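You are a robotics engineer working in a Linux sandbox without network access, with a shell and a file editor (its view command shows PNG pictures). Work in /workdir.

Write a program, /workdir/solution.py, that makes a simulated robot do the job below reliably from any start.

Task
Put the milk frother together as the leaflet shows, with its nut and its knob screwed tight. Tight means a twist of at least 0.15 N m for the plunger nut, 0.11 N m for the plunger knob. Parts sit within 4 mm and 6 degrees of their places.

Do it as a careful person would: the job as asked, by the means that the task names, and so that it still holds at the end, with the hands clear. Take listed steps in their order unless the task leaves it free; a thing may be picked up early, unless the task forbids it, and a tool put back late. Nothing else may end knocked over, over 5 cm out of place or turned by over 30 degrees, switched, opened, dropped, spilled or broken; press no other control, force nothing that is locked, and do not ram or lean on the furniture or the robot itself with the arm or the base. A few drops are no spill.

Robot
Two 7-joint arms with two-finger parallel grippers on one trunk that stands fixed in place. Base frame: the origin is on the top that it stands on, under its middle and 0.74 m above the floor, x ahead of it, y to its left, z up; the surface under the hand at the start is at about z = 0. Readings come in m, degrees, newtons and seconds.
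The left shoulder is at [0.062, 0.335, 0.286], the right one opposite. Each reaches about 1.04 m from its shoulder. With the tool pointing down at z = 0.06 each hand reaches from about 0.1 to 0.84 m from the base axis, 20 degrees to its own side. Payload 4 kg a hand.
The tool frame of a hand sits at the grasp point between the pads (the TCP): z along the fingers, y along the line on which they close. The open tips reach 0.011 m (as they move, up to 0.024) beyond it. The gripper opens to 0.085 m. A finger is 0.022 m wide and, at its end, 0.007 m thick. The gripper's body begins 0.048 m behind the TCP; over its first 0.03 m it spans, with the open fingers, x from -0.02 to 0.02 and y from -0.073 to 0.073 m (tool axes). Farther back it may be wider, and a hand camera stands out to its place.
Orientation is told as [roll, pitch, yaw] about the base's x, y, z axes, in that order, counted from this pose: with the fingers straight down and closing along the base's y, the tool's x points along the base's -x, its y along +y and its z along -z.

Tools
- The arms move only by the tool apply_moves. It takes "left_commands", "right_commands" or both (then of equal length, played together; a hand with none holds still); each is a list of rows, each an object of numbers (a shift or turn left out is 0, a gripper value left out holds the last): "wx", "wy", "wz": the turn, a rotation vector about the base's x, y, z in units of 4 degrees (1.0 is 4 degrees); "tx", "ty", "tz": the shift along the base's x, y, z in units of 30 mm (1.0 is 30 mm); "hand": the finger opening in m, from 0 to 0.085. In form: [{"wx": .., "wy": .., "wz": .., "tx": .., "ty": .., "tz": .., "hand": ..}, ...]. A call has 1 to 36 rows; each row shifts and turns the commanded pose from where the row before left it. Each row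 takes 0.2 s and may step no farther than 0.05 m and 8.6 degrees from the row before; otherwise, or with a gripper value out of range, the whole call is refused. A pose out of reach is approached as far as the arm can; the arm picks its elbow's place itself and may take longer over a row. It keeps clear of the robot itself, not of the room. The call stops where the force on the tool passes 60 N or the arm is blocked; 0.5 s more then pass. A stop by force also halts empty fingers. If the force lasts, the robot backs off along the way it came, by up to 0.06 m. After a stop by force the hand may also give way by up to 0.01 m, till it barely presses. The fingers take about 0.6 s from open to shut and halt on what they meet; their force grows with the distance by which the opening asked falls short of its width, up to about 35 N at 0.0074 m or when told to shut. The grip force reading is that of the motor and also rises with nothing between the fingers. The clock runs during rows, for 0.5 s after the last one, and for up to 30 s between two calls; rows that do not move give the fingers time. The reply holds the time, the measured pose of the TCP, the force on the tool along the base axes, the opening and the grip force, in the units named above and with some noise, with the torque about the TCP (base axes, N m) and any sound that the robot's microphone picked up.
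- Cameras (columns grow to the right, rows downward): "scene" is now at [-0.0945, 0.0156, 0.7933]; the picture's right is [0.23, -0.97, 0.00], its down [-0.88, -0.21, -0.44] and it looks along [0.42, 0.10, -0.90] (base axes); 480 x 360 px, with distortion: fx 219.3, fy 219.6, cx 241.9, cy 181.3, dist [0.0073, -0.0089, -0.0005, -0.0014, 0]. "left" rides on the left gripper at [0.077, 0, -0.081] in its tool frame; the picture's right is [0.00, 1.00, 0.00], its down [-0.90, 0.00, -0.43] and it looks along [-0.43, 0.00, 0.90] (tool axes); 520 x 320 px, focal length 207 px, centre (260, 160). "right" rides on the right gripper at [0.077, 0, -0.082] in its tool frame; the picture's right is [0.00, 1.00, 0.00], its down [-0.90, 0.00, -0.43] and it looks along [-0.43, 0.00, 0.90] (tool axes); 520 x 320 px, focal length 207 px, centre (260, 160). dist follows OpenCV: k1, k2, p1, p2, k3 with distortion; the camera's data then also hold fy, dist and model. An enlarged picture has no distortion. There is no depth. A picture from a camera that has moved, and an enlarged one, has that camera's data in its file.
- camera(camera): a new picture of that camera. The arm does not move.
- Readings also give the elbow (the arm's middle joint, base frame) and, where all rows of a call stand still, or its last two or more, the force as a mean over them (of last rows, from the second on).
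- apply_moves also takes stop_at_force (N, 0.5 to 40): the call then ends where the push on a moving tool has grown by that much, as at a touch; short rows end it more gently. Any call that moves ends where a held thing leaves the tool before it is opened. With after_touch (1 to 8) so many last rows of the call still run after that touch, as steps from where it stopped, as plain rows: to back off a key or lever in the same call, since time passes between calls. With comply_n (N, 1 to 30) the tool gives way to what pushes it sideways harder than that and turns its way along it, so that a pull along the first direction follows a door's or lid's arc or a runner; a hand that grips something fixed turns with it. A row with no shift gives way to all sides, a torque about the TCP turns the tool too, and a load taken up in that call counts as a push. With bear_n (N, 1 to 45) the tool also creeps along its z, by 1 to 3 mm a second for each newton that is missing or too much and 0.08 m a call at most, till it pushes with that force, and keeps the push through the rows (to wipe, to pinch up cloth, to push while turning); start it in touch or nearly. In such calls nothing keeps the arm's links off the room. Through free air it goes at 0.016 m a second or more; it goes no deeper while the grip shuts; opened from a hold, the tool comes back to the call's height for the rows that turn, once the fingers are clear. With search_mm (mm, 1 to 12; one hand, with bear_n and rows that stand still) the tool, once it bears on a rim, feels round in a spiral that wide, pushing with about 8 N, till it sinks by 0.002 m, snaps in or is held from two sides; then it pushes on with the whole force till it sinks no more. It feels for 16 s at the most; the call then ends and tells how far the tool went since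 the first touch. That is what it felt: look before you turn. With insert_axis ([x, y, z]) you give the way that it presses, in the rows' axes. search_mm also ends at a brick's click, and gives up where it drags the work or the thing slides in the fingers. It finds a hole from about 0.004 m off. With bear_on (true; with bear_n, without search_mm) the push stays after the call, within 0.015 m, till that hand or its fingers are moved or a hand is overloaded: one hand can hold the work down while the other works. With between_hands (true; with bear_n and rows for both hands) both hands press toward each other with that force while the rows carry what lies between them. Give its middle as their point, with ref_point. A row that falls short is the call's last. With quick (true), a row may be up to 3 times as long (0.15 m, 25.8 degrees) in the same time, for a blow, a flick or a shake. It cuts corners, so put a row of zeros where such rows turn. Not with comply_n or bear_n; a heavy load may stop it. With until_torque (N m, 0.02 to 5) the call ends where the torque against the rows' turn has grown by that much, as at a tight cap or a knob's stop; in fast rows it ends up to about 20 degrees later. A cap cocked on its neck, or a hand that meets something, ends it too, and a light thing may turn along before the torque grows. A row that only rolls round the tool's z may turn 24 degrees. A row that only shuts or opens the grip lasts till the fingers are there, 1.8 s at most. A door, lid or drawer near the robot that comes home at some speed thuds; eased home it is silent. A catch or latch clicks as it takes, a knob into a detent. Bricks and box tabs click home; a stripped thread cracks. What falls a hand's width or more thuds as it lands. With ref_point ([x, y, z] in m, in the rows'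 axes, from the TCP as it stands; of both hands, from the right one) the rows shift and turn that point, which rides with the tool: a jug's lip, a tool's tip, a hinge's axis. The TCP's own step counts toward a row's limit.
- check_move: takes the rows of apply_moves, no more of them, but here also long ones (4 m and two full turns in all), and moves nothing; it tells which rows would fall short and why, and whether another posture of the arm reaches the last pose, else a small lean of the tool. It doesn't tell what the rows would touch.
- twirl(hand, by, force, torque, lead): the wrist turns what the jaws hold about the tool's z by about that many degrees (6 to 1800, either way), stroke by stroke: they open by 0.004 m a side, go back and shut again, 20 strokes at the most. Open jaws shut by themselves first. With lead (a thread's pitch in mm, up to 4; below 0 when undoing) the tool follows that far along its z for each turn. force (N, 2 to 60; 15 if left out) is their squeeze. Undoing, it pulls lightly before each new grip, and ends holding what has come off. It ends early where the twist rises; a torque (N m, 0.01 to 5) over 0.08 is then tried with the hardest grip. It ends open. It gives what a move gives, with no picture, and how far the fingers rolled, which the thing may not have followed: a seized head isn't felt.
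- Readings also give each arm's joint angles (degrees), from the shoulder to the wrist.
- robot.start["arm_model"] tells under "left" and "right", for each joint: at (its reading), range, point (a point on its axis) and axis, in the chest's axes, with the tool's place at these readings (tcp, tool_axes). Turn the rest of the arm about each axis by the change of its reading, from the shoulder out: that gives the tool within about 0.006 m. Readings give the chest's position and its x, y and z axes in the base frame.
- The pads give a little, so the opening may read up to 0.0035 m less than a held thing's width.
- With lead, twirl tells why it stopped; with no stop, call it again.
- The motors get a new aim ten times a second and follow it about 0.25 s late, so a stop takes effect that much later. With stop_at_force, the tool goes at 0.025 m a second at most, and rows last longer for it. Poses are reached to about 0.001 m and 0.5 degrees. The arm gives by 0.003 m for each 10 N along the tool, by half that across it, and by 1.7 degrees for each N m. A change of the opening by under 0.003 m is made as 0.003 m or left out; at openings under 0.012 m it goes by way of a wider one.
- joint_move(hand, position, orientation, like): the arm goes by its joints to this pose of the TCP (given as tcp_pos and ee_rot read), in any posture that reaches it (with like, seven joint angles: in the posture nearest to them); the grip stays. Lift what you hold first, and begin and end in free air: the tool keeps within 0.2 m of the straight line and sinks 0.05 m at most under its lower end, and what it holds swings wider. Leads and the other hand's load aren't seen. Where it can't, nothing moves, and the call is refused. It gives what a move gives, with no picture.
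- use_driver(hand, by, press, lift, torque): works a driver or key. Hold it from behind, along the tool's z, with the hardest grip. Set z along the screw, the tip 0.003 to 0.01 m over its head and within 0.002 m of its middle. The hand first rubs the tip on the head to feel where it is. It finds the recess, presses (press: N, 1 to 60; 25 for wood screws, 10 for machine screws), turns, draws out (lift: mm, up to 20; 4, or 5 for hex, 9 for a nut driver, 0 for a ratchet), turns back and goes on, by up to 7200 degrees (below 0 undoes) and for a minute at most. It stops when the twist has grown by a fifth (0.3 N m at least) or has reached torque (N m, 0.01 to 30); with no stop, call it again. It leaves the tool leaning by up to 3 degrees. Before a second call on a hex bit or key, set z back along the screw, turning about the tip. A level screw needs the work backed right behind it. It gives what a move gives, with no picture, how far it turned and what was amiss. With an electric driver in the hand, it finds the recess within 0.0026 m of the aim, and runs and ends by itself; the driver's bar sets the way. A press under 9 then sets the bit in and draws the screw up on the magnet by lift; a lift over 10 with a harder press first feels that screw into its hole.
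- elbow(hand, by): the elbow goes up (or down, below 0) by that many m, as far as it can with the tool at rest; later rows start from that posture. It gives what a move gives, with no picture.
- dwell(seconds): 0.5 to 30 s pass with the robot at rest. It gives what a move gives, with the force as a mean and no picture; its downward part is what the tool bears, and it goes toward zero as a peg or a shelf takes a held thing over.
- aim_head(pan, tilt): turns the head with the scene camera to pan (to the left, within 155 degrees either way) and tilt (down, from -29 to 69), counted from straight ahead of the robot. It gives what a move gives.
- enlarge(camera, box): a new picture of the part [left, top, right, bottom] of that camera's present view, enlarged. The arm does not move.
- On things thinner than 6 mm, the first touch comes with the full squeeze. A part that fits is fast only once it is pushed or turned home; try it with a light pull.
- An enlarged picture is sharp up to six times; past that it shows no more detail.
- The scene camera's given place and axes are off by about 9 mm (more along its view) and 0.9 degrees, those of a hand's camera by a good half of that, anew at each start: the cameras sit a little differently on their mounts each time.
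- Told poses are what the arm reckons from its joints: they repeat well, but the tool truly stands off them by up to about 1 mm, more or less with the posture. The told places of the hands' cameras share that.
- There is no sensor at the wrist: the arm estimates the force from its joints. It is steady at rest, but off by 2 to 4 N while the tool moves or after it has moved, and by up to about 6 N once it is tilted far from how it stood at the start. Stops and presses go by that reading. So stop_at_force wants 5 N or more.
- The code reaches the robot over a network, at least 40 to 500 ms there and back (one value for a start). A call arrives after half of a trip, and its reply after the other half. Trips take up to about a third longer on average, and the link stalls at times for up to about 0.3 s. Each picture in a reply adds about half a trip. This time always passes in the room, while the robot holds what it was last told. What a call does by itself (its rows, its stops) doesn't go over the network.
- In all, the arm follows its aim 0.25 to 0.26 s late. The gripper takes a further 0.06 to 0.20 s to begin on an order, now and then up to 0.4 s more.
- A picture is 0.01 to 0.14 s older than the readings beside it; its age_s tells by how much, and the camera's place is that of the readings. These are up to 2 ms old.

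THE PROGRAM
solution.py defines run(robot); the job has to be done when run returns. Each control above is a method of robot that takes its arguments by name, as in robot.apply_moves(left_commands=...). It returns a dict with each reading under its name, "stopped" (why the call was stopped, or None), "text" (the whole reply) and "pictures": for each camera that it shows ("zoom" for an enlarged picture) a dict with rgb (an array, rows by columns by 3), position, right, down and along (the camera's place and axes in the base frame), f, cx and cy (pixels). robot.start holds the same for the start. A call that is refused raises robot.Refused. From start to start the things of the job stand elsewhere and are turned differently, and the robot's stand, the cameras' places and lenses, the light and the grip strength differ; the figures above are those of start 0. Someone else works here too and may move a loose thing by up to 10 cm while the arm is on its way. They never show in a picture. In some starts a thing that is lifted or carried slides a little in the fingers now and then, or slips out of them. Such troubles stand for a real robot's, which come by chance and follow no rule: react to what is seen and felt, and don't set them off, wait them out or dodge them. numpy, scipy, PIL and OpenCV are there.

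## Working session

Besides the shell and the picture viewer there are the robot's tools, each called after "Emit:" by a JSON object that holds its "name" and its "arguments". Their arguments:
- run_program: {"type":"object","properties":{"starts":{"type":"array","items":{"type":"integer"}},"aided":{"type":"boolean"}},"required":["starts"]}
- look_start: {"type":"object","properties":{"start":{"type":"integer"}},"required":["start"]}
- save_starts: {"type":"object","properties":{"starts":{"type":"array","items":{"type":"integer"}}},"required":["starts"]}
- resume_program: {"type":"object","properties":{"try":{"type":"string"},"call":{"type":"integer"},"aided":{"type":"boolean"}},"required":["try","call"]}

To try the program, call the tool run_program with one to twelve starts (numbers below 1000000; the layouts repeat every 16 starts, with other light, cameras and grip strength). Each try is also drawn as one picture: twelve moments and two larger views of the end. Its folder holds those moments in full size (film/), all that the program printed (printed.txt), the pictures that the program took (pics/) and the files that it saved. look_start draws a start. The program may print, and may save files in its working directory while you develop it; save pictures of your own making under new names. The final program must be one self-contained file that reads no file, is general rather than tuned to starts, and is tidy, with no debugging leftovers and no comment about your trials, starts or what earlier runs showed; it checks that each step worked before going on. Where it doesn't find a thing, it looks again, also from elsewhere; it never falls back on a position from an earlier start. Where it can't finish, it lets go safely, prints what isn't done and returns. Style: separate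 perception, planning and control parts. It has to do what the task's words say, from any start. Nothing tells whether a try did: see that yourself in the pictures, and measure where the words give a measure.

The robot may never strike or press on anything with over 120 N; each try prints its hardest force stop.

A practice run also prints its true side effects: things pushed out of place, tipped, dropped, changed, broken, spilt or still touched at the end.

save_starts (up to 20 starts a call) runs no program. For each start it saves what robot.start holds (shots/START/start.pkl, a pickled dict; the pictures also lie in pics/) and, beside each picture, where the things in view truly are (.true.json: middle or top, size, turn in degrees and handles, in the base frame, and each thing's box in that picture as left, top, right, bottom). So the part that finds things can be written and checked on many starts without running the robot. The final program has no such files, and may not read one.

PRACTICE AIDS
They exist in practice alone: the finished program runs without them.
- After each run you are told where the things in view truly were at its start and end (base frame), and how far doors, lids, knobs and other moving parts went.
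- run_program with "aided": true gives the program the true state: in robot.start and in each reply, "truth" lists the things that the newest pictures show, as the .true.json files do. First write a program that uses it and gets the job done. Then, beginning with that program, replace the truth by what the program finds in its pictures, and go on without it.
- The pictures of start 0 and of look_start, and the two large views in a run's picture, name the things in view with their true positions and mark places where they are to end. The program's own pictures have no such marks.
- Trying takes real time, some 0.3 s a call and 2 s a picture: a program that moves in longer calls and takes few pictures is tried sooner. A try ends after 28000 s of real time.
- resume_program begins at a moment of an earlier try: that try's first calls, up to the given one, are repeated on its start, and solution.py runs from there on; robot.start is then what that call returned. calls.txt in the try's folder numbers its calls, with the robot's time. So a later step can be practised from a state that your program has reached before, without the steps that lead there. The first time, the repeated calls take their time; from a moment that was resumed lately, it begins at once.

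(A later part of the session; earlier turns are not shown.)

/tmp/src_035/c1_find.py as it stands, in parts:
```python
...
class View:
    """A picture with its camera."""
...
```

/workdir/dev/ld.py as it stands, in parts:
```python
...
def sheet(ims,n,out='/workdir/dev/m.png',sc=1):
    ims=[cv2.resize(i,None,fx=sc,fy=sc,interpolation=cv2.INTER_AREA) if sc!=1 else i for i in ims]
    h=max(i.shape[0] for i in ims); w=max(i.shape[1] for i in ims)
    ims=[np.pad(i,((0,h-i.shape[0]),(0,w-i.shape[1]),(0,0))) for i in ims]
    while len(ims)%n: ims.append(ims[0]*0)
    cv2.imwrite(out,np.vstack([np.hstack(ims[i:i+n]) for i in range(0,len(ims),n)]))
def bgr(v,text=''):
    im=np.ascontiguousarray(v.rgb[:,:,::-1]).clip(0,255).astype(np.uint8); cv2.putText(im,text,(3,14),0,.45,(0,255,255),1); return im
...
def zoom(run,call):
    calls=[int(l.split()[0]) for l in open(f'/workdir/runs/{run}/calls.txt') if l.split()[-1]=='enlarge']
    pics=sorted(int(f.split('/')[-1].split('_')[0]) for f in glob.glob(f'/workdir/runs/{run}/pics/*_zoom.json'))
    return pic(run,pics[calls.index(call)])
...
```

```bash
cd /workdir && cat runs/036_start139/printed.txt | head -40; ls runs/036_start139; cat dev/tr.sh; grep -n -i "spacer" runs/036_start139/trace.txt | head -80
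```

```text
Trying to put the spacer on the rod: something is in the way to the spacer
Trying to put the spacer on the rod: something is in the way to the spacer
Trying to put the spacer on the rod: something is in the way to the spacer
Trying to put the spacer on the rod: something is in the way to the spacer
Trying to put the spacer on the rod: the hand missed the spacer
Trying to screw the knob on tight: the right hand found nothing firm to press on
The frother is put together.
calls 679 time 1215.7 cpu 97 MB 400
calls.txt
film
film.png
fits0.jpg
fits1.jpg
fits2.jpg
fits3.jpg
fits4.jpg
pics
printed.txt
solution.py
trace.txt
#!/bin/bash
# dev/tr.sh RUN FROM TO [pattern]: compact view of a trace
awk -v a=${2:-0} -v b=${3:-99999} '$1>=a && $1<=b' runs/$1/trace.txt | grep -vE "leads|> (glance|check_grasp|see_grasp|see_rod|see_jug|see_from|tool_for|release|inspect|nut_gap|see_on)|< (see_rod|see_grasp|tool_for|see_jug|go_to|pick|see_from|inspect)" | grep -E "${4:-.}" | sed -E 's/ +/ /g; s/\[ /[/g; s/ \]/]/g; s/-> None //; s/stopped in row ([0-9]+) .*as the tool got/row \1 force/; s/\.([],\ ])/\1/g' | cut -c1-${W:-190}
7:   1    1.0             * truth sieve spacer [0.39, 0.404, 0.006] 21.0 [0.018, 0.018, 0.011]
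17:   4    1.9            leads {'jug': [(0.54, [287, 186]), (0.24, [295, 34])], 'plunger': [(0.44, [339, 324]), (0.06, [311, 308])], 'coarse sieve': [(1.0, [339, 416])], 'spacer': [(0.99, [407, 404])], 'fine sieve': [(0.97, [227, 386])], 'nut': [(0.97, [255, -18]), (0.56, [299, 270])], 'lid': [(0.9, [345, 40]), (0.23, [337, 210])], 'knob': [(0.63, [229, 54]), (0.29, [299, 476])]}
19:   5    1.9            leads {'jug': [(0.54, [287, 186]), (0.24, [295, 34])], 'plunger': [(0.45, [339, 324]), (0.22, [339, 324])], 'coarse sieve': [(1.0, [339, 416]), (0.5, [339, 416])], 'spacer': [(0.99, [407, 404]), (0.49, [407, 404])], 'fine sieve': [(0.96, [227, 386]), (0.48, [227, 386])], 'nut': [(0.97, [255, -18]), (0.55, [297, 272])], 'lid': [(0.9, [345, 40]), (0.23, [337, 210])], 'knob': [(0.63, [229, 54]), (0.28, [297, 472])]}
21:   6    1.9            leads {'jug': [(0.52, [285, 188]), (0.27, [287, 186])], 'plunger': [(0.45, [339, 324]), (0.22, [339, 324])], 'coarse sieve': [(1.0, [339, 416]), (0.5, [339, 416])], 'spacer': [(0.99, [407, 404]), (0.49, [407, 404])], 'fine sieve': [(0.96, [227, 386]), (0.48, [227, 386])], 'nut': [(0.96, [253, -18]), (0.55, [297, 272])], 'lid': [(0.89, [345, 40]), (0.45, [345, 40])], 'knob': [(0.67, [229, 54]), (0.32, [229, 54])]}
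30:  10   18.9            leads {'jug': [(0.37, [265, 184]), (0.26, [285, 188])], 'plunger': [(0.55, [319, 322]), (0.23, [339, 324])], 'coarse sieve': [(1.0, [339, 416]), (0.5, [339, 416])], 'spacer': [(0.99, [407, 404]), (0.49, [407, 404])], 'fine sieve': [(0.96, [227, 386]), (0.63, [209, 382])], 'nut': [(0.96, [253, -18]), (0.49, [255, -18])], 'lid': [(0.89, [345, 40]), (0.45, [345, 40])], 'knob': [(0.61, [207, 52]), (0.34, [229, 54])]}
52:  27   46.4            leads {'jug': [(0.5, [266, 188]), (0.36, [270, 200])], 'plunger': [(0.55, [319, 322]), (0.23, [339, 324])], 'coarse sieve': [(1.0, [339, 416]), (0.5, [339, 416])], 'spacer': [(0.99, [407, 404]), (0.49, [407, 404])], 'fine sieve': [(0.96, [227, 386]), (0.63, [209, 382])], 'nut': [(0.96, [253, -18]), (0.87, [238, -2])], 'lid': [(0.92, [330, 54]), (0.45, [345, 40])], 'knob': [(0.52, [210, 64]), (0.31, [207, 52])]}
78:  44   68.9              leads {'jug': [(1.0, [266, 190])], 'plunger': [(0.54, [321, 322]), (0.28, [319, 322])], 'coarse sieve': [(1.0, [321, 412]), (0.5, [339, 416])], 'spacer': [(0.99, [389, 404]), (0.49, [407, 404])], 'fine sieve': [(0.71, [211, 382]), (0.48, [227, 386])], 'nut': [(0.96, [253, -18]), (0.87, [238, -2])], 'lid': [(0.92, [330, 54]), (0.45, [345, 40])], 'knob': [(0.52, [210, 64]), (0.31, [207, 52])]}
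146:  68  116.3              leads {'jug': [(1.0, [227, 228])], 'coarse sieve': [(1.0, [321, 414]), (0.5, [321, 412])], 'spacer': [(0.97, [389, 406]), (0.5, [389, 404])], 'fine sieve': [(0.94, [211, 386]), (0.35, [211, 382])], 'nut': [(0.96, [253, -18]), (0.87, [238, -2])], 'lid': [(0.92, [330, 54]), (0.45, [345, 40])], 'knob': [(0.52, [210, 64]), (0.31, [207, 52])]}
213:  93  153.6 > attempt put the spacer on the rod .
214:  93  153.6   > fit spacer .
215:  93  153.6     > pick spacer (right)
216:  93  153.6       > approach spacer (right)
221:  94  156.0         start reach the spacer Plan(right 33 [ 74.  59.   0.  29.  18.  75. 134.])
225:  97  160.4              leads {'jug': [(1.0, [227, 230])], 'spacer': [(0.99, [389, 406]), (0.49, [389, 406])], 'fine sieve': [(0.94, [211, 386]), (0.35, [211, 382])], 'nut': [(0.96, [253, -18]), (0.87, [238, -2])], 'lid': [(0.92, [330, 54]), (0.45, [345, 40])], 'knob': [(0.52, [210, 64]), (0.31, [207, 52])]}
227:  98  162.6         > inspect right spacer
228:  99  162.6             lying spacer [390.3 405.7   0. ] tilt 0.0 score 0.59 truth centre [0.39, 0.404, 0.006] yaw 21.0
231:  99  162.6       > take right spacer [390.3 405.7   0. ] tilt 0.0 array(3, 4, 4)
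237: 104  171.3         TROUBLE something is in the way to the spacer
238: 104  171.3       TROUBLE something is in the way to the spacer
239: 104  171.3     TROUBLE something is in the way to the spacer
250: 108  179.6   > fit spacer .
251: 108  179.6     > pick spacer (right)
252: 108  179.6       > approach spacer (right)
253: 108  179.6         start reach the spacer Plan(right 38 [ 71.  53.   0.  41.  12.  64. 151.])
257: 111  185.0              leads {'jug': [(1.0, [227, 230])], 'spacer': [(0.99, [390, 406]), (0.5, [390, 406])], 'fine sieve': [(0.94, [211, 386]), (0.35, [211, 382])], 'nut': [(0.96, [253, -18]), (0.87, [238, -2])], 'lid': [(0.92, [330, 54]), (0.45, [345, 40])], 'knob': [(0.52, [210, 64]), (0.31, [207, 52])]}
259: 112  187.2         > inspect right spacer
260: 113  187.2             lying spacer [390.4 405.7   0. ] tilt 0.0 score 0.61 truth centre [0.39, 0.404, 0.006] yaw 21.0
263: 113  187.2       > take right spacer [390.4 405.7   0. ] tilt 0.0 array(3, 4, 4)
269: 117  194.8         TROUBLE something is in the way to the spacer
270: 117  194.8       TROUBLE something is in the way to the spacer
271: 117  194.8     TROUBLE something is in the way to the spacer
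282: 121  202.5   > fit spacer .
283: 121  202.5     > pick spacer (right)
284: 121  202.5       > approach spacer (right)
289: 122  204.6         start reach the spacer Plan(right 45 [ 74.  59.   0.  27.  18.  76. 134.])
293: 125  209.1              leads {'jug': [(1.0, [227, 230])], 'spacer': [(0.98, [388, 406]), (0.5, [390, 406])], 'fine sieve': [(0.94, [211, 386]), (0.35, [211, 382])], 'nut': [(0.96, [253, -18]), (0.87, [238, -2])], 'lid': [(0.92, [330, 54]), (0.45, [345, 40])], 'knob': [(0.52, [210, 64]), (0.32, [292, 478])]}
295: 126  211.2         > inspect right spacer
296: 127  211.2             lying spacer [390.  405.6   0. ] tilt 0.0 score 0.61 truth centre [0.39, 0.404, 0.006] yaw 21.0
299: 127  211.2       > take right spacer [390.  405.6   0. ] tilt 0.0 array(3, 4, 4)
305: 132  220.0         TROUBLE something is in the way to the spacer
306: 132  220.0       TROUBLE something is in the way to the spacer
307: 132  220.0     TROUBLE something is in the way to the spacer
318: 136  228.2   > fit spacer .
319: 136  228.2     > pick spacer (right)
320: 136  228.2       > approach spacer (right)
321: 136  228.2         start reach the spacer Plan(right 49 [67. 57.  0. 29.  2. 74. -7.])
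325: 139  235.6              leads {'jug': [(1.0, [227, 230])], 'spacer': [(0.97, [390, 406]), (0.5, [390, 406])], 'fine sieve': [(0.94, [211, 386]), (0.68, [210, 386])], 'nut': [(0.96, [253, -18]), (0.87, [238, -2])], 'lid': [(0.92, [330, 54]), (0.45, [345, 40])], 'knob': [(0.52, [210, 64]), (0.31, [296, 478])]}
327: 140  237.8         > inspect right spacer
328: 141  237.8             lying spacer [390.  405.3   0. ] tilt 0.0 score 0.49 truth centre [0.39, 0.404, 0.006] yaw 21.0
331: 141  237.8       > take right spacer [390.  405.3   0. ] tilt 0.0 array(3, 4, 4)
337: 146  246.5         TROUBLE something is in the way to the spacer
338: 146  246.5       TROUBLE something is in the way to the spacer
339: 146  246.5     TROUBLE something is in the way to the spacer
350: 150  254.6   > fit spacer .
351: 150  254.6     > pick spacer (right)
352: 150  254.6       > approach spacer (right)
353: 150  254.6         start reach the spacer Plan(right 55 [64. 58.  0. 29. -4. 74. 12.])
357: 153  260.4              leads {'jug': [(1.0, [227, 230])], 'spacer': [(0.97, [390, 407]), (0.5, [390, 405])], 'fine sieve': [(0.96, [210, 385]), (0.94, [211, 386])], 'nut': [(0.96, [253, -18]), (0.87, [238, -2])], 'lid': [(0.92, [330, 54]), (0.45, [345, 40])], 'knob': [(0.52, [210, 64]), (0.31, [294, 479])]}
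359: 154  262.5         > inspect right spacer
360: 155  262.5             lying spacer [390.3 407.    3.3] tilt 7.6 score 0.50 truth centre [0.39, 0.404, 0.006] yaw 21.0
367: 157  268.5         start reach the spacer Plan(right 19 [ 73.  61.   0.  23.  15.  79. -60.])
371: 160  273.6              leads {'jug': [(1.0, [227, 230])], 'spacer': [(0.98, [390, 407]), (0.5, [390, 406])], 'fine sieve': [(0.96, [210, 385]), (0.94, [211, 386])], 'nut': [(0.96, [253, -18]), (0.87, [238, -2])], 'lid': [(0.92, [330, 54]), (0.45, [345, 40])], 'knob': [(0.52, [210, 64]), (0.31, [294, 479])]}
373: 161  275.7         > inspect right spacer
374: 162  275.7             lying spacer [390.6 407.7   2.9] tilt 13.9 score 0.51 truth centre [0.39, 0.404, 0.006] yaw 21.0
377: 162  275.7       > take right spacer [390.6 407.7   2.9] tilt 13.9 array(3, 4, 4)
380: 167  285.0                 * truth sieve spacer [0.401, 0.423, 0.006] 32.0 [0.018, 0.018, 0.011]
382: 167  285.0         TROUBLE the hand missed the spacer
383: 167  285.0       TROUBLE the hand missed the spacer
384: 167  285.0     TROUBLE the hand missed the spacer
395: 171  293.0   > fit spacer .
396: 171  293.0     > pick spacer (right)
397: 171  293.0       > approach spacer (right)
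398: 171  293.0         start reach the spacer Plan(right 9 [ 67.  54.   0.  37.   3.  67. -34.])
402: 174  298.2              leads {'jug': [(1.0, [227, 230])], 'spacer': [(1.0, [403, 424]), (0.5, [390, 406])], 'fine sieve': [(0.96, [210, 385]), (0.94, [211, 386])], 'nut': [(0.96, [253, -18]), (0.87, [238, -2])], 'lid': [(0.92, [330, 54]), (0.45, [345, 40])], 'knob': [(0.52, [210, 64]), (0.31, [207, 52])]}
404: 175  300.3         > inspect right spacer
405: 176  300.3             lying spacer [401.1 424.3   0. ] tilt 0.0 score 0.53 truth centre [0.401, 0.423, 0.006] yaw 32.0
408: 176  300.3       > take right spacer [401.1 424.3   0. ] tilt 0.0 array(3, 4, 4)
412: 182  313.5                 * truth sieve spacer [0.363, 0.402, 0.218] 32.0 [0.018, 0.018, 0.011]
415: 182  313.5           > see_grasp right spacer [-8.6  0.3 26.8] tilt 150.0
416: 183  313.5               held spacer [363.7 403.4 213.6] tilt 0.1 in tool [-8.6 -0.8 26.1] tilt 150.0 moved [-0.8  0.8  0.6] score 0.61 truth centre [0.363, 0.402, 0.218] yaw 32.0
```

```bash
cd /workdir && sed -n '228,240p;260,270p;296,306p;328,338p;374,384p' runs/036_start139/trace.txt | cut -c1-260; head -14 runs/036_start139/trace.txt | cut -c1-200; cat src/e_control*
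```

```text
  99  162.6             lying spacer [390.3 405.7   0. ] tilt 0.0 score 0.59 truth centre [0.39, 0.404, 0.006] yaw 21.0
  99  162.6         < inspect -> True cpu 1.3
  99  162.6       < approach -> (right, Plan(right 26 [ 74.  59.   0.  27.  18.  76. 134.])) cpu 3.3
  99  162.6       > take right spacer [390.3 405.7   0. ] tilt 0.0 array(3, 4, 4)
 102  168.4         . go right [380.6 400.1  41.5] tilt 155.0 -> None | at [380.  400.1  41.4] tilt 155.0 open 0.0374 grip 0.0 F [1.6 0.  0. ] Tz 0.04 q [ 73.  71.   0.  37.  20.  54. 128.]
 103  170.1              ! stopped: stopped in row 6 (right hand): the force on the tool changed by as much as was asked; the commanded pose now lies on the row's line, as far along as the tool got | z 0.0355 F [-0.6, 0.5, 2.9] []
 103  170.1         . touch right 0.003 -> True | at [383.7 402.7  35.5] tilt 155.0 open 0.0374 grip 0.1 F [-0.6  0.5  2.9] Tz -0.04 q [ 72.  72.   0.  36.  20.  54. 128.]
 104  171.3              ! stopped: stopped in row 3 (right hand): the force on the tool changed by as much as was asked; the commanded pose now lies on the row's line, as far along as the tool got | z 0.0354 F [0.5, -0.6, 4.1] []
 104  171.3         . touch right 0.003 -> True | at [383.8 402.6  35.4] tilt 154.9 open 0.0374 grip 0.1 F [ 0.5 -0.6  4.1] Tz 0.08 q [ 72.  72.   0.  37.  20.  54. 128.]
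 104  171.3         TROUBLE something is in the way to the spacer
 104  171.3       TROUBLE something is in the way to the spacer
 104  171.3     TROUBLE something is in the way to the spacer
 104  171.3   > let_go
 113  187.2             lying spacer [390.4 405.7   0. ] tilt 0.0 score 0.61 truth centre [0.39, 0.404, 0.006] yaw 21.0
 113  187.2         < inspect -> True cpu 1.3
 113  187.2       < approach -> (right, Plan(right 37 [ 71.  53.   0.  41.  12.  64. 151.])) cpu 2.8
 113  187.2       > take right spacer [390.4 405.7   0. ] tilt 0.0 array(3, 4, 4)
 115  191.9         . go right [382.5 397.8  41.5] tilt 155.0 -> None | at [382.5 397.7  41.7] tilt 155.0 open 0.0374 grip 0.1 F [0.3 0.2 2.1] Tz 0.06 q [ 70.  67.  -2.  46.  17.  45. 145.]
 116  193.6              ! stopped: stopped in row 6 (right hand): the force on the tool changed by as much as was asked; the commanded pose now lies on the row's line, as far along as the tool got | z 0.0355 F [0.6, -1.6, 3.5] []
 116  193.6         . touch right 0.003 -> True | at [384.3 401.2  35.5] tilt 154.9 open 0.0374 grip 0.0 F [ 0.6 -1.6  3.5] Tz 0.02 q [ 69.  68.  -2.  45.  17.  45. 145.]
 117  194.8              ! stopped: stopped in row 3 (right hand): the force on the tool changed by as much as was asked; the commanded pose now lies on the row's line, as far along as the tool got | z 0.0353 F [0.0, -1.9, 2.2] []
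 117  194.8         . touch right 0.003 -> True | at [384.3 400.8  35.3] tilt 155.1 open 0.0374 grip 0.0 F [ 0.  -1.9  2.2] Tz 0.13 q [ 69.  68.  -2.  45.  17.  44. 146.]
 117  194.8         TROUBLE something is in the way to the spacer
 117  194.8       TROUBLE something is in the way to the spacer
 127  211.2             lying spacer [390.  405.6   0. ] tilt 0.0 score 0.61 truth centre [0.39, 0.404, 0.006] yaw 21.0
 127  211.2         < inspect -> True cpu 1.3
 127  211.2       < approach -> (right, Plan(right 43 [ 74.  59.   0.  28.  18.  76. 134.])) cpu 3.5
 127  211.2       > take right spacer [390.  405.6   0. ] tilt 0.0 array(3, 4, 4)
 130  217.2         . go right [380.3 400.   41.5] tilt 155.0 -> None | at [381.2 399.1  41.4] tilt 155.0 open 0.0374 grip 0.1 F [ 2.  -0.1  1. ] Tz -0.09 q [ 72.  71.  -1.  37.  22.  55. 127.]
 131  218.7              ! stopped: stopped in row 5 (right hand): the force on the tool changed by as much as was asked; the commanded pose now lies on the row's line, as far along as the tool got | z 0.0354 F [-1.3, 0.5, 2.6] []
 131  218.7         . touch right 0.003 -> True | at [383.6 401.5  35.4] tilt 155.0 open 0.0374 grip 0.0 F [-1.3  0.5  2.6] Tz -0.16 q [ 72.  72.  -1.  36.  22.  55. 128.]
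 132  220.0              ! stopped: stopped in row 3 (right hand): the force on the tool changed by as much as was asked; the commanded pose now lies on the row's line, as far along as the tool got | z 0.0352 F [2.3, 0.3, 3.7] []
 132  220.0         . touch right 0.003 -> True | at [383.5 402.8  35.2] tilt 154.9 open 0.0378 grip 0.4 F [2.3 0.3 3.7] Tz 0.05 q [ 72.  72.  -1.  36.  22.  55. 128.]
 132  220.0         TROUBLE something is in the way to the spacer
 132  220.0       TROUBLE something is in the way to the spacer
 141  237.8             lying spacer [390.  405.3   0. ] tilt 0.0 score 0.49 truth centre [0.39, 0.404, 0.006] yaw 21.0
 141  237.8         < inspect -> True cpu 1.4
 141  237.8       < approach -> (right, Plan(right 46 [67. 57.  0. 29.  2. 73. -7.])) cpu 3.2
 141  237.8       > take right spacer [390.  405.3   0. ] tilt 0.0 array(3, 4, 4)
 144  243.8         . go right [385.6 397.6  41.9] tilt 160.0 -> None | at [385.2 397.5  41.7] tilt 159.9 open 0.0378 grip 0.1 F [-0.4 -0.8  1. ] Tz -0.08 q [67. 69.  1. 40.  2. 51. -8.]
 145  245.4              ! stopped: stopped in row 5 (right hand): the force on the tool changed by as much as was asked; the commanded pose now lies on the row's line, as far along as the tool got | z 0.0355 F [2.2, 0.1, 2.6] []
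 145  245.4         . touch right 0.003 -> True | at [387.  400.3  35.5] tilt 160.3 open 0.0378 grip 0.0 F [2.2 0.1 2.6] Tz 0.03 q [67. 71.  1. 37.  2. 52. -8.]
 146  246.5              ! stopped: stopped in row 3 (right hand): the force on the tool changed by as much as was asked; the commanded pose now lies on the row's line, as far along as the tool got | z 0.0354 F [-0.8, 0.0, 2.1] []
 146  246.5         . touch right 0.003 -> True | at [386.8 399.9  35.4] tilt 160.2 open 0.0378 grip 0.1 F [-0.8  0.   2.1] Tz -0.06 q [67. 71.  1. 38.  2. 52. -8.]
 146  246.5         TROUBLE something is in the way to the spacer
 146  246.5       TROUBLE something is in the way to the spacer
 162  275.7             lying spacer [390.6 407.7   2.9] tilt 13.9 score 0.51 truth centre [0.39, 0.404, 0.006] yaw 21.0
 162  275.7         < inspect -> True cpu 1.3
 162  275.7       < approach -> (right, Plan(right 8 [ 68.  56.   0.  31.   5.  72. -50.])) cpu 6.5
 162  275.7       > take right spacer [390.6 407.7   2.9] tilt 13.9 array(3, 4, 4)
 165  281.9         . go right [385.5 396.3  45.5] tilt 159.3 -> None | at [385.7 396.2  45.3] tilt 159.5 open 0.0378 grip 0.2 F [-1.3  0.7  1.8] Tz -0.14 q [ 66.  69.  -5.  40.  11.  51. -54.]
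 166  283.7         . touch right 0.003 -> False | at [388.9 400.2  31.1] tilt 159.2 open 0.0378 grip 0.0 F [2.1 0.4 2.2] Tz 0.06 q [ 66.  71.  -4.  39.  11.  51. -54.]
 167  285.0                 * truth sieve spacer [0.401, 0.423, 0.006] 32.0 [0.018, 0.018, 0.011]
 167  285.0         . grip right 0 -> None | at [388.  400.6  31. ] tilt 159.2 open 0.0000 grip 26.4 F [ 1.5 -0.7  2.4] Tz 0.0 q [ 66.  71.  -4.  38.  11.  51. -54.]
 167  285.0         TROUBLE the hand missed the spacer
 167  285.0       TROUBLE the hand missed the spacer
 167  285.0     TROUBLE the hand missed the spacer
   0    0.0 > attempt find the parts .
   0    0.0   > find_parts
   1    1.0             * truth frother jug [0.259, 0.206, 0.063] 23.0 [0.078, 0.116, 0.105]
   1    1.0             * truth plunger [0.32, 0.323, 0.085] -90.0 [0.066, 0.066, 0.15]
   1    1.0             * truth coarse sieve [0.32, 0.413, 0.016] -90.0 [0.068, 0.068, 0.011]
   1    1.0             * truth fine sieve [0.211, 0.384, 0.016] -177.0 [0.068, 0.068, 0.011]
   1    1.0             * truth sieve spacer [0.39, 0.404, 0.006] 21.0 [0.018, 0.018, 0.011]
   1    1.0             * truth frother lid [0.328, 0.046, 0.024] 167.0 [0.082, 0.082, 0.027]
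   1    1.0             * truth plunger nut [0.237, -0.01, 0.013] -91.0 [0.026, 0.026, 0.014]
   1    1.0             * truth plunger knob [0.211, 0.06, 0.023] 9.0 [0.03, 0.03, 0.026]
   1    1.0             * truth frother leaflet [0.533, 0.264, 0.133] -86.0 [0.42, 0.193, 0.265]
   1    1.0             * truth green board [0.268, 0.228, 0.005] -90.0 [0.46, 0.21, 0.01]
   1    1.0     . go left [380.  451.9 360. ] tilt 180.0 -> None | at [380.1 451.9 359.7] tilt 180.0 open 0.0850 grip 0.0 F [ 1.7  0.7 -0.1] Tz 0.05 q [  -2.    4.   20.   93.   -1.   83. -157.]
   2    1.9     . go right [375.8  22.  360. ] tilt 180.0 -> None | at [375.6  21.6 359.9] tilt 179.9 open 0.0850 grip 0.1 F [ 0.9 -1.1 -1. ] Tz 0.05 q [ 49.  22.   1.  69.  -0.  89. 132.]
# ======================================================================================
# Control
# ======================================================================================

ROWS_PER_CALL = 36
SHUT = 0.0
TOUCH = 6.0                 # the force that counts as a touch
STIFFNESS = 2400.0          # of the arm against a push from below, at most


class Link:
    """The robot, with its latest readings."""

    def __init__(self, robot):
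        self.robot = robot
        self.readings = dict(robot.start)

    def call(self, control, **arguments):
        try:
            reply = getattr(self.robot, control)(**arguments)
        except self.robot.Refused as refusal:
            raise Trouble(f'{control} was refused: {refusal}') from None
        self.readings.update(reply)
        return reply


class Camera:
    """A camera that rides on something whose pose is told."""

    def __init__(self, link, name, carrier):
        self.link, self.name, self.carrier = link, name, carrier
        self.whole = View(link.robot.start['pictures'][name])
        self.seat = np.linalg.inv(carrier()) @ self.whole.told
        self.errors = np.zeros(9)

    def look(self, point=None, span=None):
        """A new picture: the whole view, or enlarged to show a span of so many metres round a point."""
        size = self.whole.size
        middle, half = size / 2, size / 2
        if point is not None:
            camera = corrected(self.carrier() @ self.seat, self.errors, origin(self.carrier()))
            local = carry(np.linalg.inv(camera), [point])[0]
            scale = self.whole.focal / max(local[2], 0.01)
            half = half * np.clip(scale * span / size[1], 1 / 6, 1)
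            middle = np.clip(self.whole.centre + scale * local[:2], half, size - half)
        reply = self.link.call('enlarge', camera=self.name, box=np.r_[middle - half, middle + half].tolist())
        view = View(reply['pictures']['zoom'], self.errors, origin(self.carrier()))
        self.seat = np.linalg.inv(self.carrier()) @ view.told
        return view


def rows_along(poses):
    """Rows for apply_moves that step from each pose to the next."""
    steps = np.c_[np.diff(origin(poses), axis=0) / 0.03, turn_between(poses[:-1], poses[1:]) / 4]
    return [dict(zip(('tx', 'ty', 'tz', 'wx', 'wy', 'wz'), map(float, step))) for step in steps]


class Arm:
    """One arm with its gripper and hand camera."""

    def __init__(self, link, side):
        self.link, self.side = link, side
        self.chain = Chain(link.readings, side)
        self.camera = Camera(link, side, self.told_pose)

    def reading(self, name):
        return np.array(self.link.readings[f'{self.side}_{name}'], float)

    def told_pose(self):
        turn = Rotation.from_euler('xyz', self.reading('ee_rot'), degrees=True).as_matrix()
        return pose(self.reading('tcp_pos'), turn @ TOOL_DOWN)

    @property
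    def pose(self):
        return turned(self.told_pose(), self.camera.errors[6:], self.reading('tcp_pos'))

    @property
    def joints(self):
        return self.reading('joint angles')

    @property
    def opening(self):
        return float(self.reading('opening'))

    def balls(self):
        return self.chain.balls(self.joints, hand_balls(self.opening))

    def holds(self, part):
        return -0.0035 < self.opening - part.width < 0.003

    def upthrust(self):
        """The upward force on the tool at rest."""
        self.link.call('dwell', seconds=0.5)
        return float(self.reading('wrist_force')[2])

    def twist(self):
        """The torque on the tool at rest about the vertical."""
        self.link.call('dwell', seconds=0.5)
        return float(self.reading('torque')[2])

    def play(self, rows, **options):
        """Run the rows; tell why they were stopped, if they were."""
        for first in range(0, len(rows), ROWS_PER_CALL):
            commands = {f'{self.side}_commands': rows[first:first + ROWS_PER_CALL]}
            stopped = self.link.call('apply_moves', **commands, **options)['stopped']
            if stopped:
                return stopped
        return None

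    def move(self, rows):
        stopped = self.play(rows)
        if stopped:
            raise Trouble(f'the {self.side} arm was stopped: {stopped}')

    def go(self, *stations, step=0.03, within=0.004):
        """Go in straight lines through free air, and take out what error is left."""
        for _ in range(3):
            self.move(rows_along(route(self.pose, *stations, step=step)) + [{}])
            stations = stations[-1:]
            error = length(origin(self.pose) - origin(stations[0]))
            if error < within:
                return
        if error > 0.004:
            raise Trouble(f'the {self.side} arm did not get there')

    def settle(self, *stations):
        self.go(*stations, step=0.02, within=0.0003)

    def touch(self, target, step=0.0015):
        """Creep toward a pose; tell whether something was met on the way."""
        return self.play(rows_along(route(self.pose, target, step=step)) + [{}], stop_at_force=TOUCH) is not None

    def reach(self, target):
        """Feel forward to a pose, twice if need be as the force reading is noisy; tell whether the tool got there."""
        for _ in range(2):
            if not self.touch(target, 0.003):
                return True
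            if length(origin(self.pose) - origin(target)) < 0.003:
                self.go(backed(self.pose, 0.001))
                return True
        return False

    def lower(self, target):
        """Feel downward to a little beyond a pose, slowly near it."""
        if not self.touch(shifted(target, 0.008 * UP), 0.005):
            self.touch(shifted(target, -0.006 * UP))

    def swing(self, joints, target):
        """Go by the joints to a pose, in the given posture."""
        if np.abs(joints - self.joints).max() < 10:
            self.go(target)
            return
        turn = Rotation.from_matrix(target[:3, :3] @ TOOL_DOWN).as_euler('xyz', degrees=True)
        try:
            stopped = self.link.call('joint_move', hand=self.side, position=origin(target).tolist(),
                                     orientation=turn.tolist(), like=joints.tolist())['stopped']
        except Trouble:
            if joints[5] * self.joints[5] < 0:
                raise
            self.go(*self.chain.forward(np.linspace(self.joints, joints, 12)[1:-1])[0], target)
            return
        if stopped:
            raise Trouble(f'the {self.side} arm was stopped: {stopped}')

    def grip(self, opening):
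        self.move([{'hand': float(np.clip(opening, 0, 0.085))}])

    def release(self):
        self.grip(self.opening + 0.012)

    def spin(self, degrees, rise=0.0, step=8.5):
        """Turn the tool anticlockwise about the vertical."""
        count = max(1, int(np.ceil(abs(degrees) / step)))
        self.move([{'wz': float(degrees / count / 4), 'tz': float(rise / count / 0.03)}] * count)

    def wind_to(self, wrist, rise=0.0):
        """Turn the downward tool until the last joint reads so much."""
        self.spin(self.chain.wrist(self.joints) - wrist, rise)

    def sink(self, depth):
        self.move([{'tz': -depth / 0.06}] * 2)

    @contextmanager
    def pressing(self, force, unloaded):
        """Bear down with that force, over what the tool reads when unloaded, for the length of the block."""
        depth = 0.0
        for _ in range(8):
            lacking = force - (self.upthrust() - unloaded)
            if lacking < 1 or depth > 0.02:
                break
            step = min(lacking / STIFFNESS, 0.005)
            self.sink(step)
            depth += step
        try:
            if lacking > 3:
                raise Trouble(f'the {self.side} hand found nothing firm to press on')
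            yield
        finally:
            self.play([{'tz': depth / 0.06}] * 2)

    def withdraw(self):
        """Let go, draw back along the fingers and rise."""
        if origin(self.pose)[2] < TRAVEL_HEIGHT - 0.01:
            self.release()
            self.go(backed(self.pose, 0.06), raised(backed(self.pose, READY)))


class Rig:
    """Both arms and the head camera, in the scene."""

    def __init__(self, robot):
        self.link = Link(robot)
        self.arms = {side: Arm(self.link, side) for side in SIDES}
        self.head = Camera(self.link, 'scene', lambda: np.eye(4))
        self.scene = Scene()
        self.planner = Planner(self.scene, self.arms)

    def balls(self):
        return np.concatenate([MAST] + [np.r_[arm.chain.column, arm.balls()] for arm in self.arms.values()])

    def start(self, plan, task):
        """Go to the first station of a plan."""
        if plan is None:
            raise Trouble(f'no way was found to {task}')
        arm = self.arms[plan.side]
        corner = arm.joints if plan.via is None else plan.via
        for joints in (*arm.chain.legs(arm.joints, corner), corner, *arm.chain.legs(corner, plan.joints)):
            if np.abs(joints - arm.joints).max() > 1:
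                arm.swing(joints, arm.chain.forward(joints)[0])
        arm.swing(plan.joints, plan.stations[0])
        return arm

    def make_room(self, plan):
        """Get the other arm out of a plan's way; tell whether that can be done."""
        other = self.planner.other(plan.side)
        if gap(other.balls(), plan.swept) > 0.07:
            return True
        rest = self.planner.rest(other.side, plan.swept)
        if rest is not None:
            self.start(rest, 'make room')
        return rest is not None

    def begin(self, plan, task):
        return self.start(plan if plan is not None and self.make_room(plan) else None, task)

    def retire(self):
        """Take both arms to their resting places."""
        for side in SIDES:
            rest = self.planner.rest(side, self.planner.other(side).balls())
            if rest is not None:
                self.start(rest, 'rest')
```

```bash
cd /workdir && ls runs/036_start139/pics | sed -n '1,400p' | tr '\n' ' ' | cut -c1-1500; cat dev/ld.py | head -80
```

```text
000_left.json 000_left.png 000_right.json 000_right.png 000_scene.json 000_scene.png 003_zoom.json 003_zoom.png 004_zoom.json 004_zoom.png 005_zoom.json 005_zoom.png 006_zoom.json 006_zoom.png 012_zoom.json 012_zoom.png 014_zoom.json 014_zoom.png 016_zoom.json 016_zoom.png 019_zoom.json 019_zoom.png 021_zoom.json 021_zoom.png 024_zoom.json 024_zoom.png 026_zoom.json 026_zoom.png 027_zoom.json 027_zoom.png 033_zoom.json 033_zoom.png 035_zoom.json 035_zoom.png 037_zoom.json 037_zoom.png 040_zoom.json 040_zoom.png 042_zoom.json 042_zoom.png 045_zoom.json 045_zoom.png 047_zoom.json 047_zoom.png 048_zoom.json 048_zoom.png 053_zoom.json 053_zoom.png 056_zoom.json 056_zoom.png 062_zoom.json 062_zoom.png 065_zoom.json 065_zoom.png 068_zoom.json 068_zoom.png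 069_zoom.json 069_zoom.png 078_zoom.json 078_zoom.png 084_zoom.json 084_zoom.png 086_zoom.json 086_zoom.png 095_zoom.json 095_zoom.png 097_zoom.json 097_zoom.png 098_zoom.json 098_zoom.png 099_zoom.json 099_zoom.png 111_zoom.json 111_zoom.png 112_zoom.json 112_zoom.png 113_zoom.json 113_zoom.png 118_zoom.json 118_zoom.png 120_zoom.json 120_zoom.png 134_zoom.json 134_zoom.png 136_zoom.json 136_zoom.png 150_zoom.json 150_zoom.png 152_zoom.json 152_zoom.png 166_zoom.json 166_zoom.png 168_zoom.json 168_zoom.png 182_zoom.json 182_zoom.png 184_zoom.json 184_zoom.png 190_zoom.json 190_zoom.png 192_zoom.json 192_zoom.png 205_zoom.json 205_zoom.png 207_zoom.json 207_zoom.png 215_zoom.json 215_zoom.png 219_zoom.json 219_zoom.png 220_zoom.js
import glob,pickle,sys,time
exec(''.join(open(f).read() for f in sorted(glob.glob('/workdir/src/[a-g]*.py')))+open('/workdir/dev/stub.py').read())
def recs(pattern='02[14]*'):
    for f in sorted(glob.glob(f'/workdir/runs/{pattern}/rec.pkl')): yield f.split('/')[-2],pickle.load(open(f,'rb'))
def truth_of(r):
    sc=Scene(); use_truth(sc,list(r['truth'].values())); return sc
def sheet(ims,n,out='/workdir/dev/m.png',sc=1):
    ims=[cv2.resize(i,None,fx=sc,fy=sc,interpolation=cv2.INTER_AREA) if sc!=1 else i for i in ims]
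    h=max(i.shape[0] for i in ims); w=max(i.shape[1] for i in ims)
    ims=[np.pad(i,((0,h-i.shape[0]),(0,w-i.shape[1]),(0,0))) for i in ims]
    while len(ims)%n: ims.append(ims[0]*0)
    cv2.imwrite(out,np.vstack([np.hstack(ims[i:i+n]) for i in range(0,len(ims),n)]))
def bgr(v,text=''):
    im=np.ascontiguousarray(v.rgb[:,:,::-1]).clip(0,255).astype(np.uint8); cv2.putText(im,text,(3,14),0,.45,(0,255,255),1); return im
def dots(im,px,c=(255,0,255),r=1):
    for p in np.reshape(px,(-1,2)):
        if np.abs(p).max()<5000: cv2.circle(im,(int(round(p[0]*16)),int(round(p[1]*16))),int(r*16),c,-1,cv2.LINE_AA,4)
def mounts(name,rec):
    import os
    f=f'/tmp/mount_{name}.pkl'
    if os.path.exists(f): return pickle.load(open(f,'rb'))
    M={}
    for side in('left','right'):
        cal=[r for r in rec if r['tag']=='cal' and r['cam']==side]
        if len(cal)<5: continue
        views=[View(r['picture']) for r in cal]; jug=truth_of(cal[0]).things[JUG]; tp=origin(jug)
        mid=[v.slide(sightings(v,JUG,table_grid(tp,.09))[0][1],.115) for v in views]
        m,c,sh=fit_rim(views,mid,np.repeat([5,.6],3)); M[side]=m
        views=[View(r['picture'],m) for r in cal]
        print(name,side,(origin(m)*1e3).round(1),((c-tp)*1e3).round(1),round(sh,2),[int((handle_bearing(v,c-.105*UP)-np.degrees(np.arctan2(jug[1,0],jug[0,0]))+180)%360-180) for v in [views]])
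    pickle.dump(M,open(f,'wb')); return M
import json,re
def pic(run,n,name='zoom'):
    b=f'/workdir/runs/{run}/pics/%03d_{name}'%n; d=json.load(open(b+'.json')); d['rgb']=cv2.imread(b+'.png')[:,:,::-1]
    return d
def first_truth(run):
    T={}
    for l in open(f'/workdir/runs/{run}/trace.txt'):
        m=re.search(r'\* truth (.*?) (\[.*?\]) (\S+) (\[.*\])',l)
        if m and m.group(1) not in T: T[m.group(1)]=dict(name=m.group(1),centre=eval(m.group(2)),yaw=float(m.group(3)),size=eval(m.group(4)))
    return T
def zoom(run,call):
    calls=[int(l.split()[0]) for l in open(f'/workdir/runs/{run}/calls.txt') if l.split()[-1]=='enlarge']
    pics=sorted(int(f.split('/')[-1].split('_')[0]) for f in glob.glob(f'/workdir/runs/{run}/pics/*_zoom.json'))
    return pic(run,pics[calls.index(call)])
def trace(run): return open(f'/workdir/runs/{run}/trace.txt').read().split('\n')
def vec(s): return np.array(s.split(),float)/1000
_M={}
SEAT=pose([.077,0,-.081],axes(np.array([-.43,0,.9]),np.array([0,1.,0])))
def tview(run,call,side=None,errors=np.zeros(9)):
    p=zoom(run,call); return View(p,errors,origin(View(p).told@np.linalg.inv(SEAT)))
def mounts_of(run):
    "the hand cameras' mounts, worked out again from the calibration pictures"
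    if run not in _M:
        calls=[int(l.split()[0]) for l in open(f'/workdir/runs/{run}/calls.txt') if l.split()[-1]=='enlarge']; M={}; side=None
        for l in trace(run):
            m=re.search(r'> calibrate (\w+)',l)
            if m: side=m.group(1)
            m=re.search(r' calibrated .* errors (\[.*?\])',l)
            if m: M[side]=np.array(eval(m.group(1)))
            m=re.search(r'^ *(\d+) .* rim \[(.*?)\] share',l)
            if m and side and int(run[:3])<34:
                k=calls.index(int(m.group(1))); views=[tview(run,c,side) for c in calls[k-(5 if int(run[:3])>32 else 4):k+1]]; rim=vec(m.group(2))
                mids=[([v.slide(s,rim[2]) for _,s in sightings(v,JUG_TOP,table_grid(rim,.05))]+[rim])[0] for v in views]
                M[side]=camera_errors(views,mids)[0]; side=None
        _M[run]=M
    return _M[run]
def seen(run,call):
    "the view of that call, with its mount; the side is taken from the last trace line that names one"
    side=None
    for l in trace(run):
        if l[:4].strip().isdigit() and int(l[:4])>=call: break
        m=re.search(r'> (?:see_\w+|inspect|nut_gap) (left|right)',l)
        if m: side=m.group(1)
    return tview(run,call,side,mounts_of(run)[side])
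```

```bash
cd /workdir && cat > /tmp/v1.py <<'E'
exec(open('/workdir/dev/ld.py').read())
ims=[]
for c in (97,98,99,113,141,155):
    try:
        v=View(zoom('036_start139',c)); ims.append(bgr(v,str(c)))
    except Exception as e: print(c,e)
sheet(ims,3)
E
python3 /tmp/v1.py; grep -n -i "board" runs/036_start139/trace.txt | cut -c1-220 | head; cat src/c4_places.py
```

```text
98 98 is not in list
12:   1    1.0             * truth green board [0.268, 0.228, 0.005] -90.0 [0.46, 0.21, 0.01]
def lying_place(view, name, middle, place):
    """How a part lies that is seen there and was thought to be at that place, and how sure that is."""
    part = PARTS[name]
    for _ in range(2):
        guesses = np.r_[ways_to_lie(name, view, middle), [place]]
        places, scores = fit([view], part, guesses, np.diag([0.003, 0.003, 0.002]), 12)
        scores = scores - 0.03 * (angle(places[:, :3, 2], UP) > 3) * (name == KNOB)
        place = places[np.argmax(scores)]
        middle = carry(place, [part.middle * UP])[0]
    if part.reversible and place[2, 2] < 0:
        place = turned(place, 180 * place[:3, 0], middle)
    if angle(place[:3, 2], UP) < 2.5:
        ground = BOARD_TOP * (origin(place)[2] > BOARD_TOP / 2)
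        if abs(origin(place)[2] - ground) < 0.004:
            place = upright(view.slide(middle, ground + part.middle) - part.middle * UP)
    return place, scores.max()


def ways_to_topple(view, grid):
    """The ways in which the plunger may lie on its side, if a straight grey line crosses the bare ground."""
    grid, bearings = grid + 0.025 * UP, np.arange(0, 180, 2)
    grey, ground = (view.sample(view.kinds[kind], grid) for kind in ('grey', 'ground'))
    scores = np.array([line_mean(grey, bearing, 0) * line_mean(ground, bearing, -0.009)
                       * line_mean(ground, bearing, 0.009) for bearing in bearings])
    index, row, column = np.unravel_index(scores.argmax(), scores.shape)
    ways, wheel_at, under_wheel, under_tip = (values.ravel() for values in np.meshgrid(
        (0, 180), np.arange(-0.105, -0.045, 0.004), (0, BOARD_TOP), (0, BOARD_TOP)))
    ways = heading(bearings[index] + ways)
    wheels = view.slide(grid[row, column] + wheel_at[:, None] * ways, under_wheel + 0.032)
    tips = view.slide(grid[row, column] + (wheel_at[:, None] + ROD_LENGTH) * ways, under_tip + 0.003)
    return pose(wheels, axes(tips - wheels, UP))[view.shows(wheels) & (scores.max() > 0.6)]


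def ways_near(place):
    """The ways in which the plunger may lie on its side close to that place."""
    swung = turned(place, np.outer((-6, 0, 6), UP), carry(place, [TOPPLED.middle * UP])[0])
    return shifted(swung[:, None], table_grid(0 * UP, 0.025)[::3, ::3].reshape(-1, 3)).reshape(-1, 4, 4)


def behind_fingers(tool, opening, eye):
    """A test of which points the fingers hide from the eye."""
    def hidden(points):
        local = (points - origin(tool)) @ tool[:3, :3]
        way = unit((eye - points) @ tool[:3, :3])
        x, y, z = np.moveaxis(local[..., None, :] + np.arange(0, 0.06, 0.003)[:, None] * way[..., None, :], -1, 0)
        half_width = np.where(z > -0.012, PAD_HALF_WIDTH + 0.0015, 0.022)
        return ((np.abs(x) < half_width) & (np.abs(y) > opening / 2 - 0.0008) & (z < FINGERTIP + 0.001)).any(-1)
    return hidden


def held_place(view, part, place, tool, opening):
    """Where a held part is that may have slid or swung between the pads, and how sure that is."""
    x, y, z = tool[:3, :3].T
    down = unit(y * y[2] - UP)
    sunk = np.outer(np.arange(0, 2 * part.reach + 0.002, 0.002), down)
    slid = np.array([across * x + along * z for across in (0, -0.004, 0.004) for along in (0, -0.003, 0.004)])
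    hidden, found = behind_fingers(tool, opening, view.eye), []
    for slides, sideways, swings, tilt, doubt in ((sunk, 0.0003, [0], 0.2, 0), (slid, 0.002, [0], 0.2, 0.04),
                                                  (slid, 0.002, [0, -3, 3, -8, 8, -16, 16, -30, 30], 6, 0.07)):
        swung = turned(place, np.outer(swings, y), carry(place, [part.grip * UP])[0])
        guesses = shifted(swung[:, None], slides).reshape(-1, 4, 4)
        play = np.c_[sideways * np.cross(y, down), 0.002 * y, 0.002 * down]
        places, scores = fit([view], part, guesses, play, tilt, 0.0025, hidden)
        found.append((places[np.argmax(scores)], scores.max() - doubt))
    return max(found, key=lambda result: result[1])


def colour_round_rod(view, middle):
    """The colour that is seen close round the rod at that place in the jug, where all colours are pale."""
    ring = view.sample(view.blurred(0.8), middle + 0.0065 * heading(np.arange(0, 360, 15)))
    hue = HUES['grey'] + 2.5 * (np.median(hues(ring), 0) - HUES['grey'])
    return min(('black', 'red', 'yellow', 'blue'), key=lambda colour: length(hue - HUES.get(colour, HUES['grey'])))


def mesh_bearing(view, middle):
    """The direction, up to quarter turns, in which the wires of the level fine sieve run."""
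    steps = np.arange(-96, 96) * 0.0003
    offsets = steps[:, None, None] * heading(0) + steps[None, :, None] * heading(90)
    mesh = view.sample(view.rgb, middle + offsets).mean(-1)
    mesh = (mesh - cv2.GaussianBlur(mesh, (0, 0), 4)) * (np.abs(length(offsets) - 0.021) < 0.007)
    waves = np.fft.fftfreq(512, 0.0003)
    waves = waves[:, None] + 1j * waves[None, :]
    power = np.abs(np.fft.fft2(mesh, (512, 512))) ** 4 * (np.abs(np.abs(waves) * MESH_PITCH - 1) < 0.15)
    return np.degrees(np.angle(np.sum(power * waves ** 4))) / 4


def standing_place(views, part, foot, across, along, hidden=None):
    """Where an upright part is that may be so far from `foot` across and along its axis, and how sure that is."""
    sideways, upward = (np.arange(-spread, spread + 1e-6, 0.002) for spread in (across, along))
    guesses = upright(foot + np.array([(x, y, z) for x in sideways for y in sideways for z in upward]))
    play = np.diag(np.clip((across, across, along), 0.0001, 0.002))
    places, scores = fit(views, part, guesses, play, 0.3, 0.0015, hidden)
    return origin(places[np.argmax(scores)]), scores.max()
```

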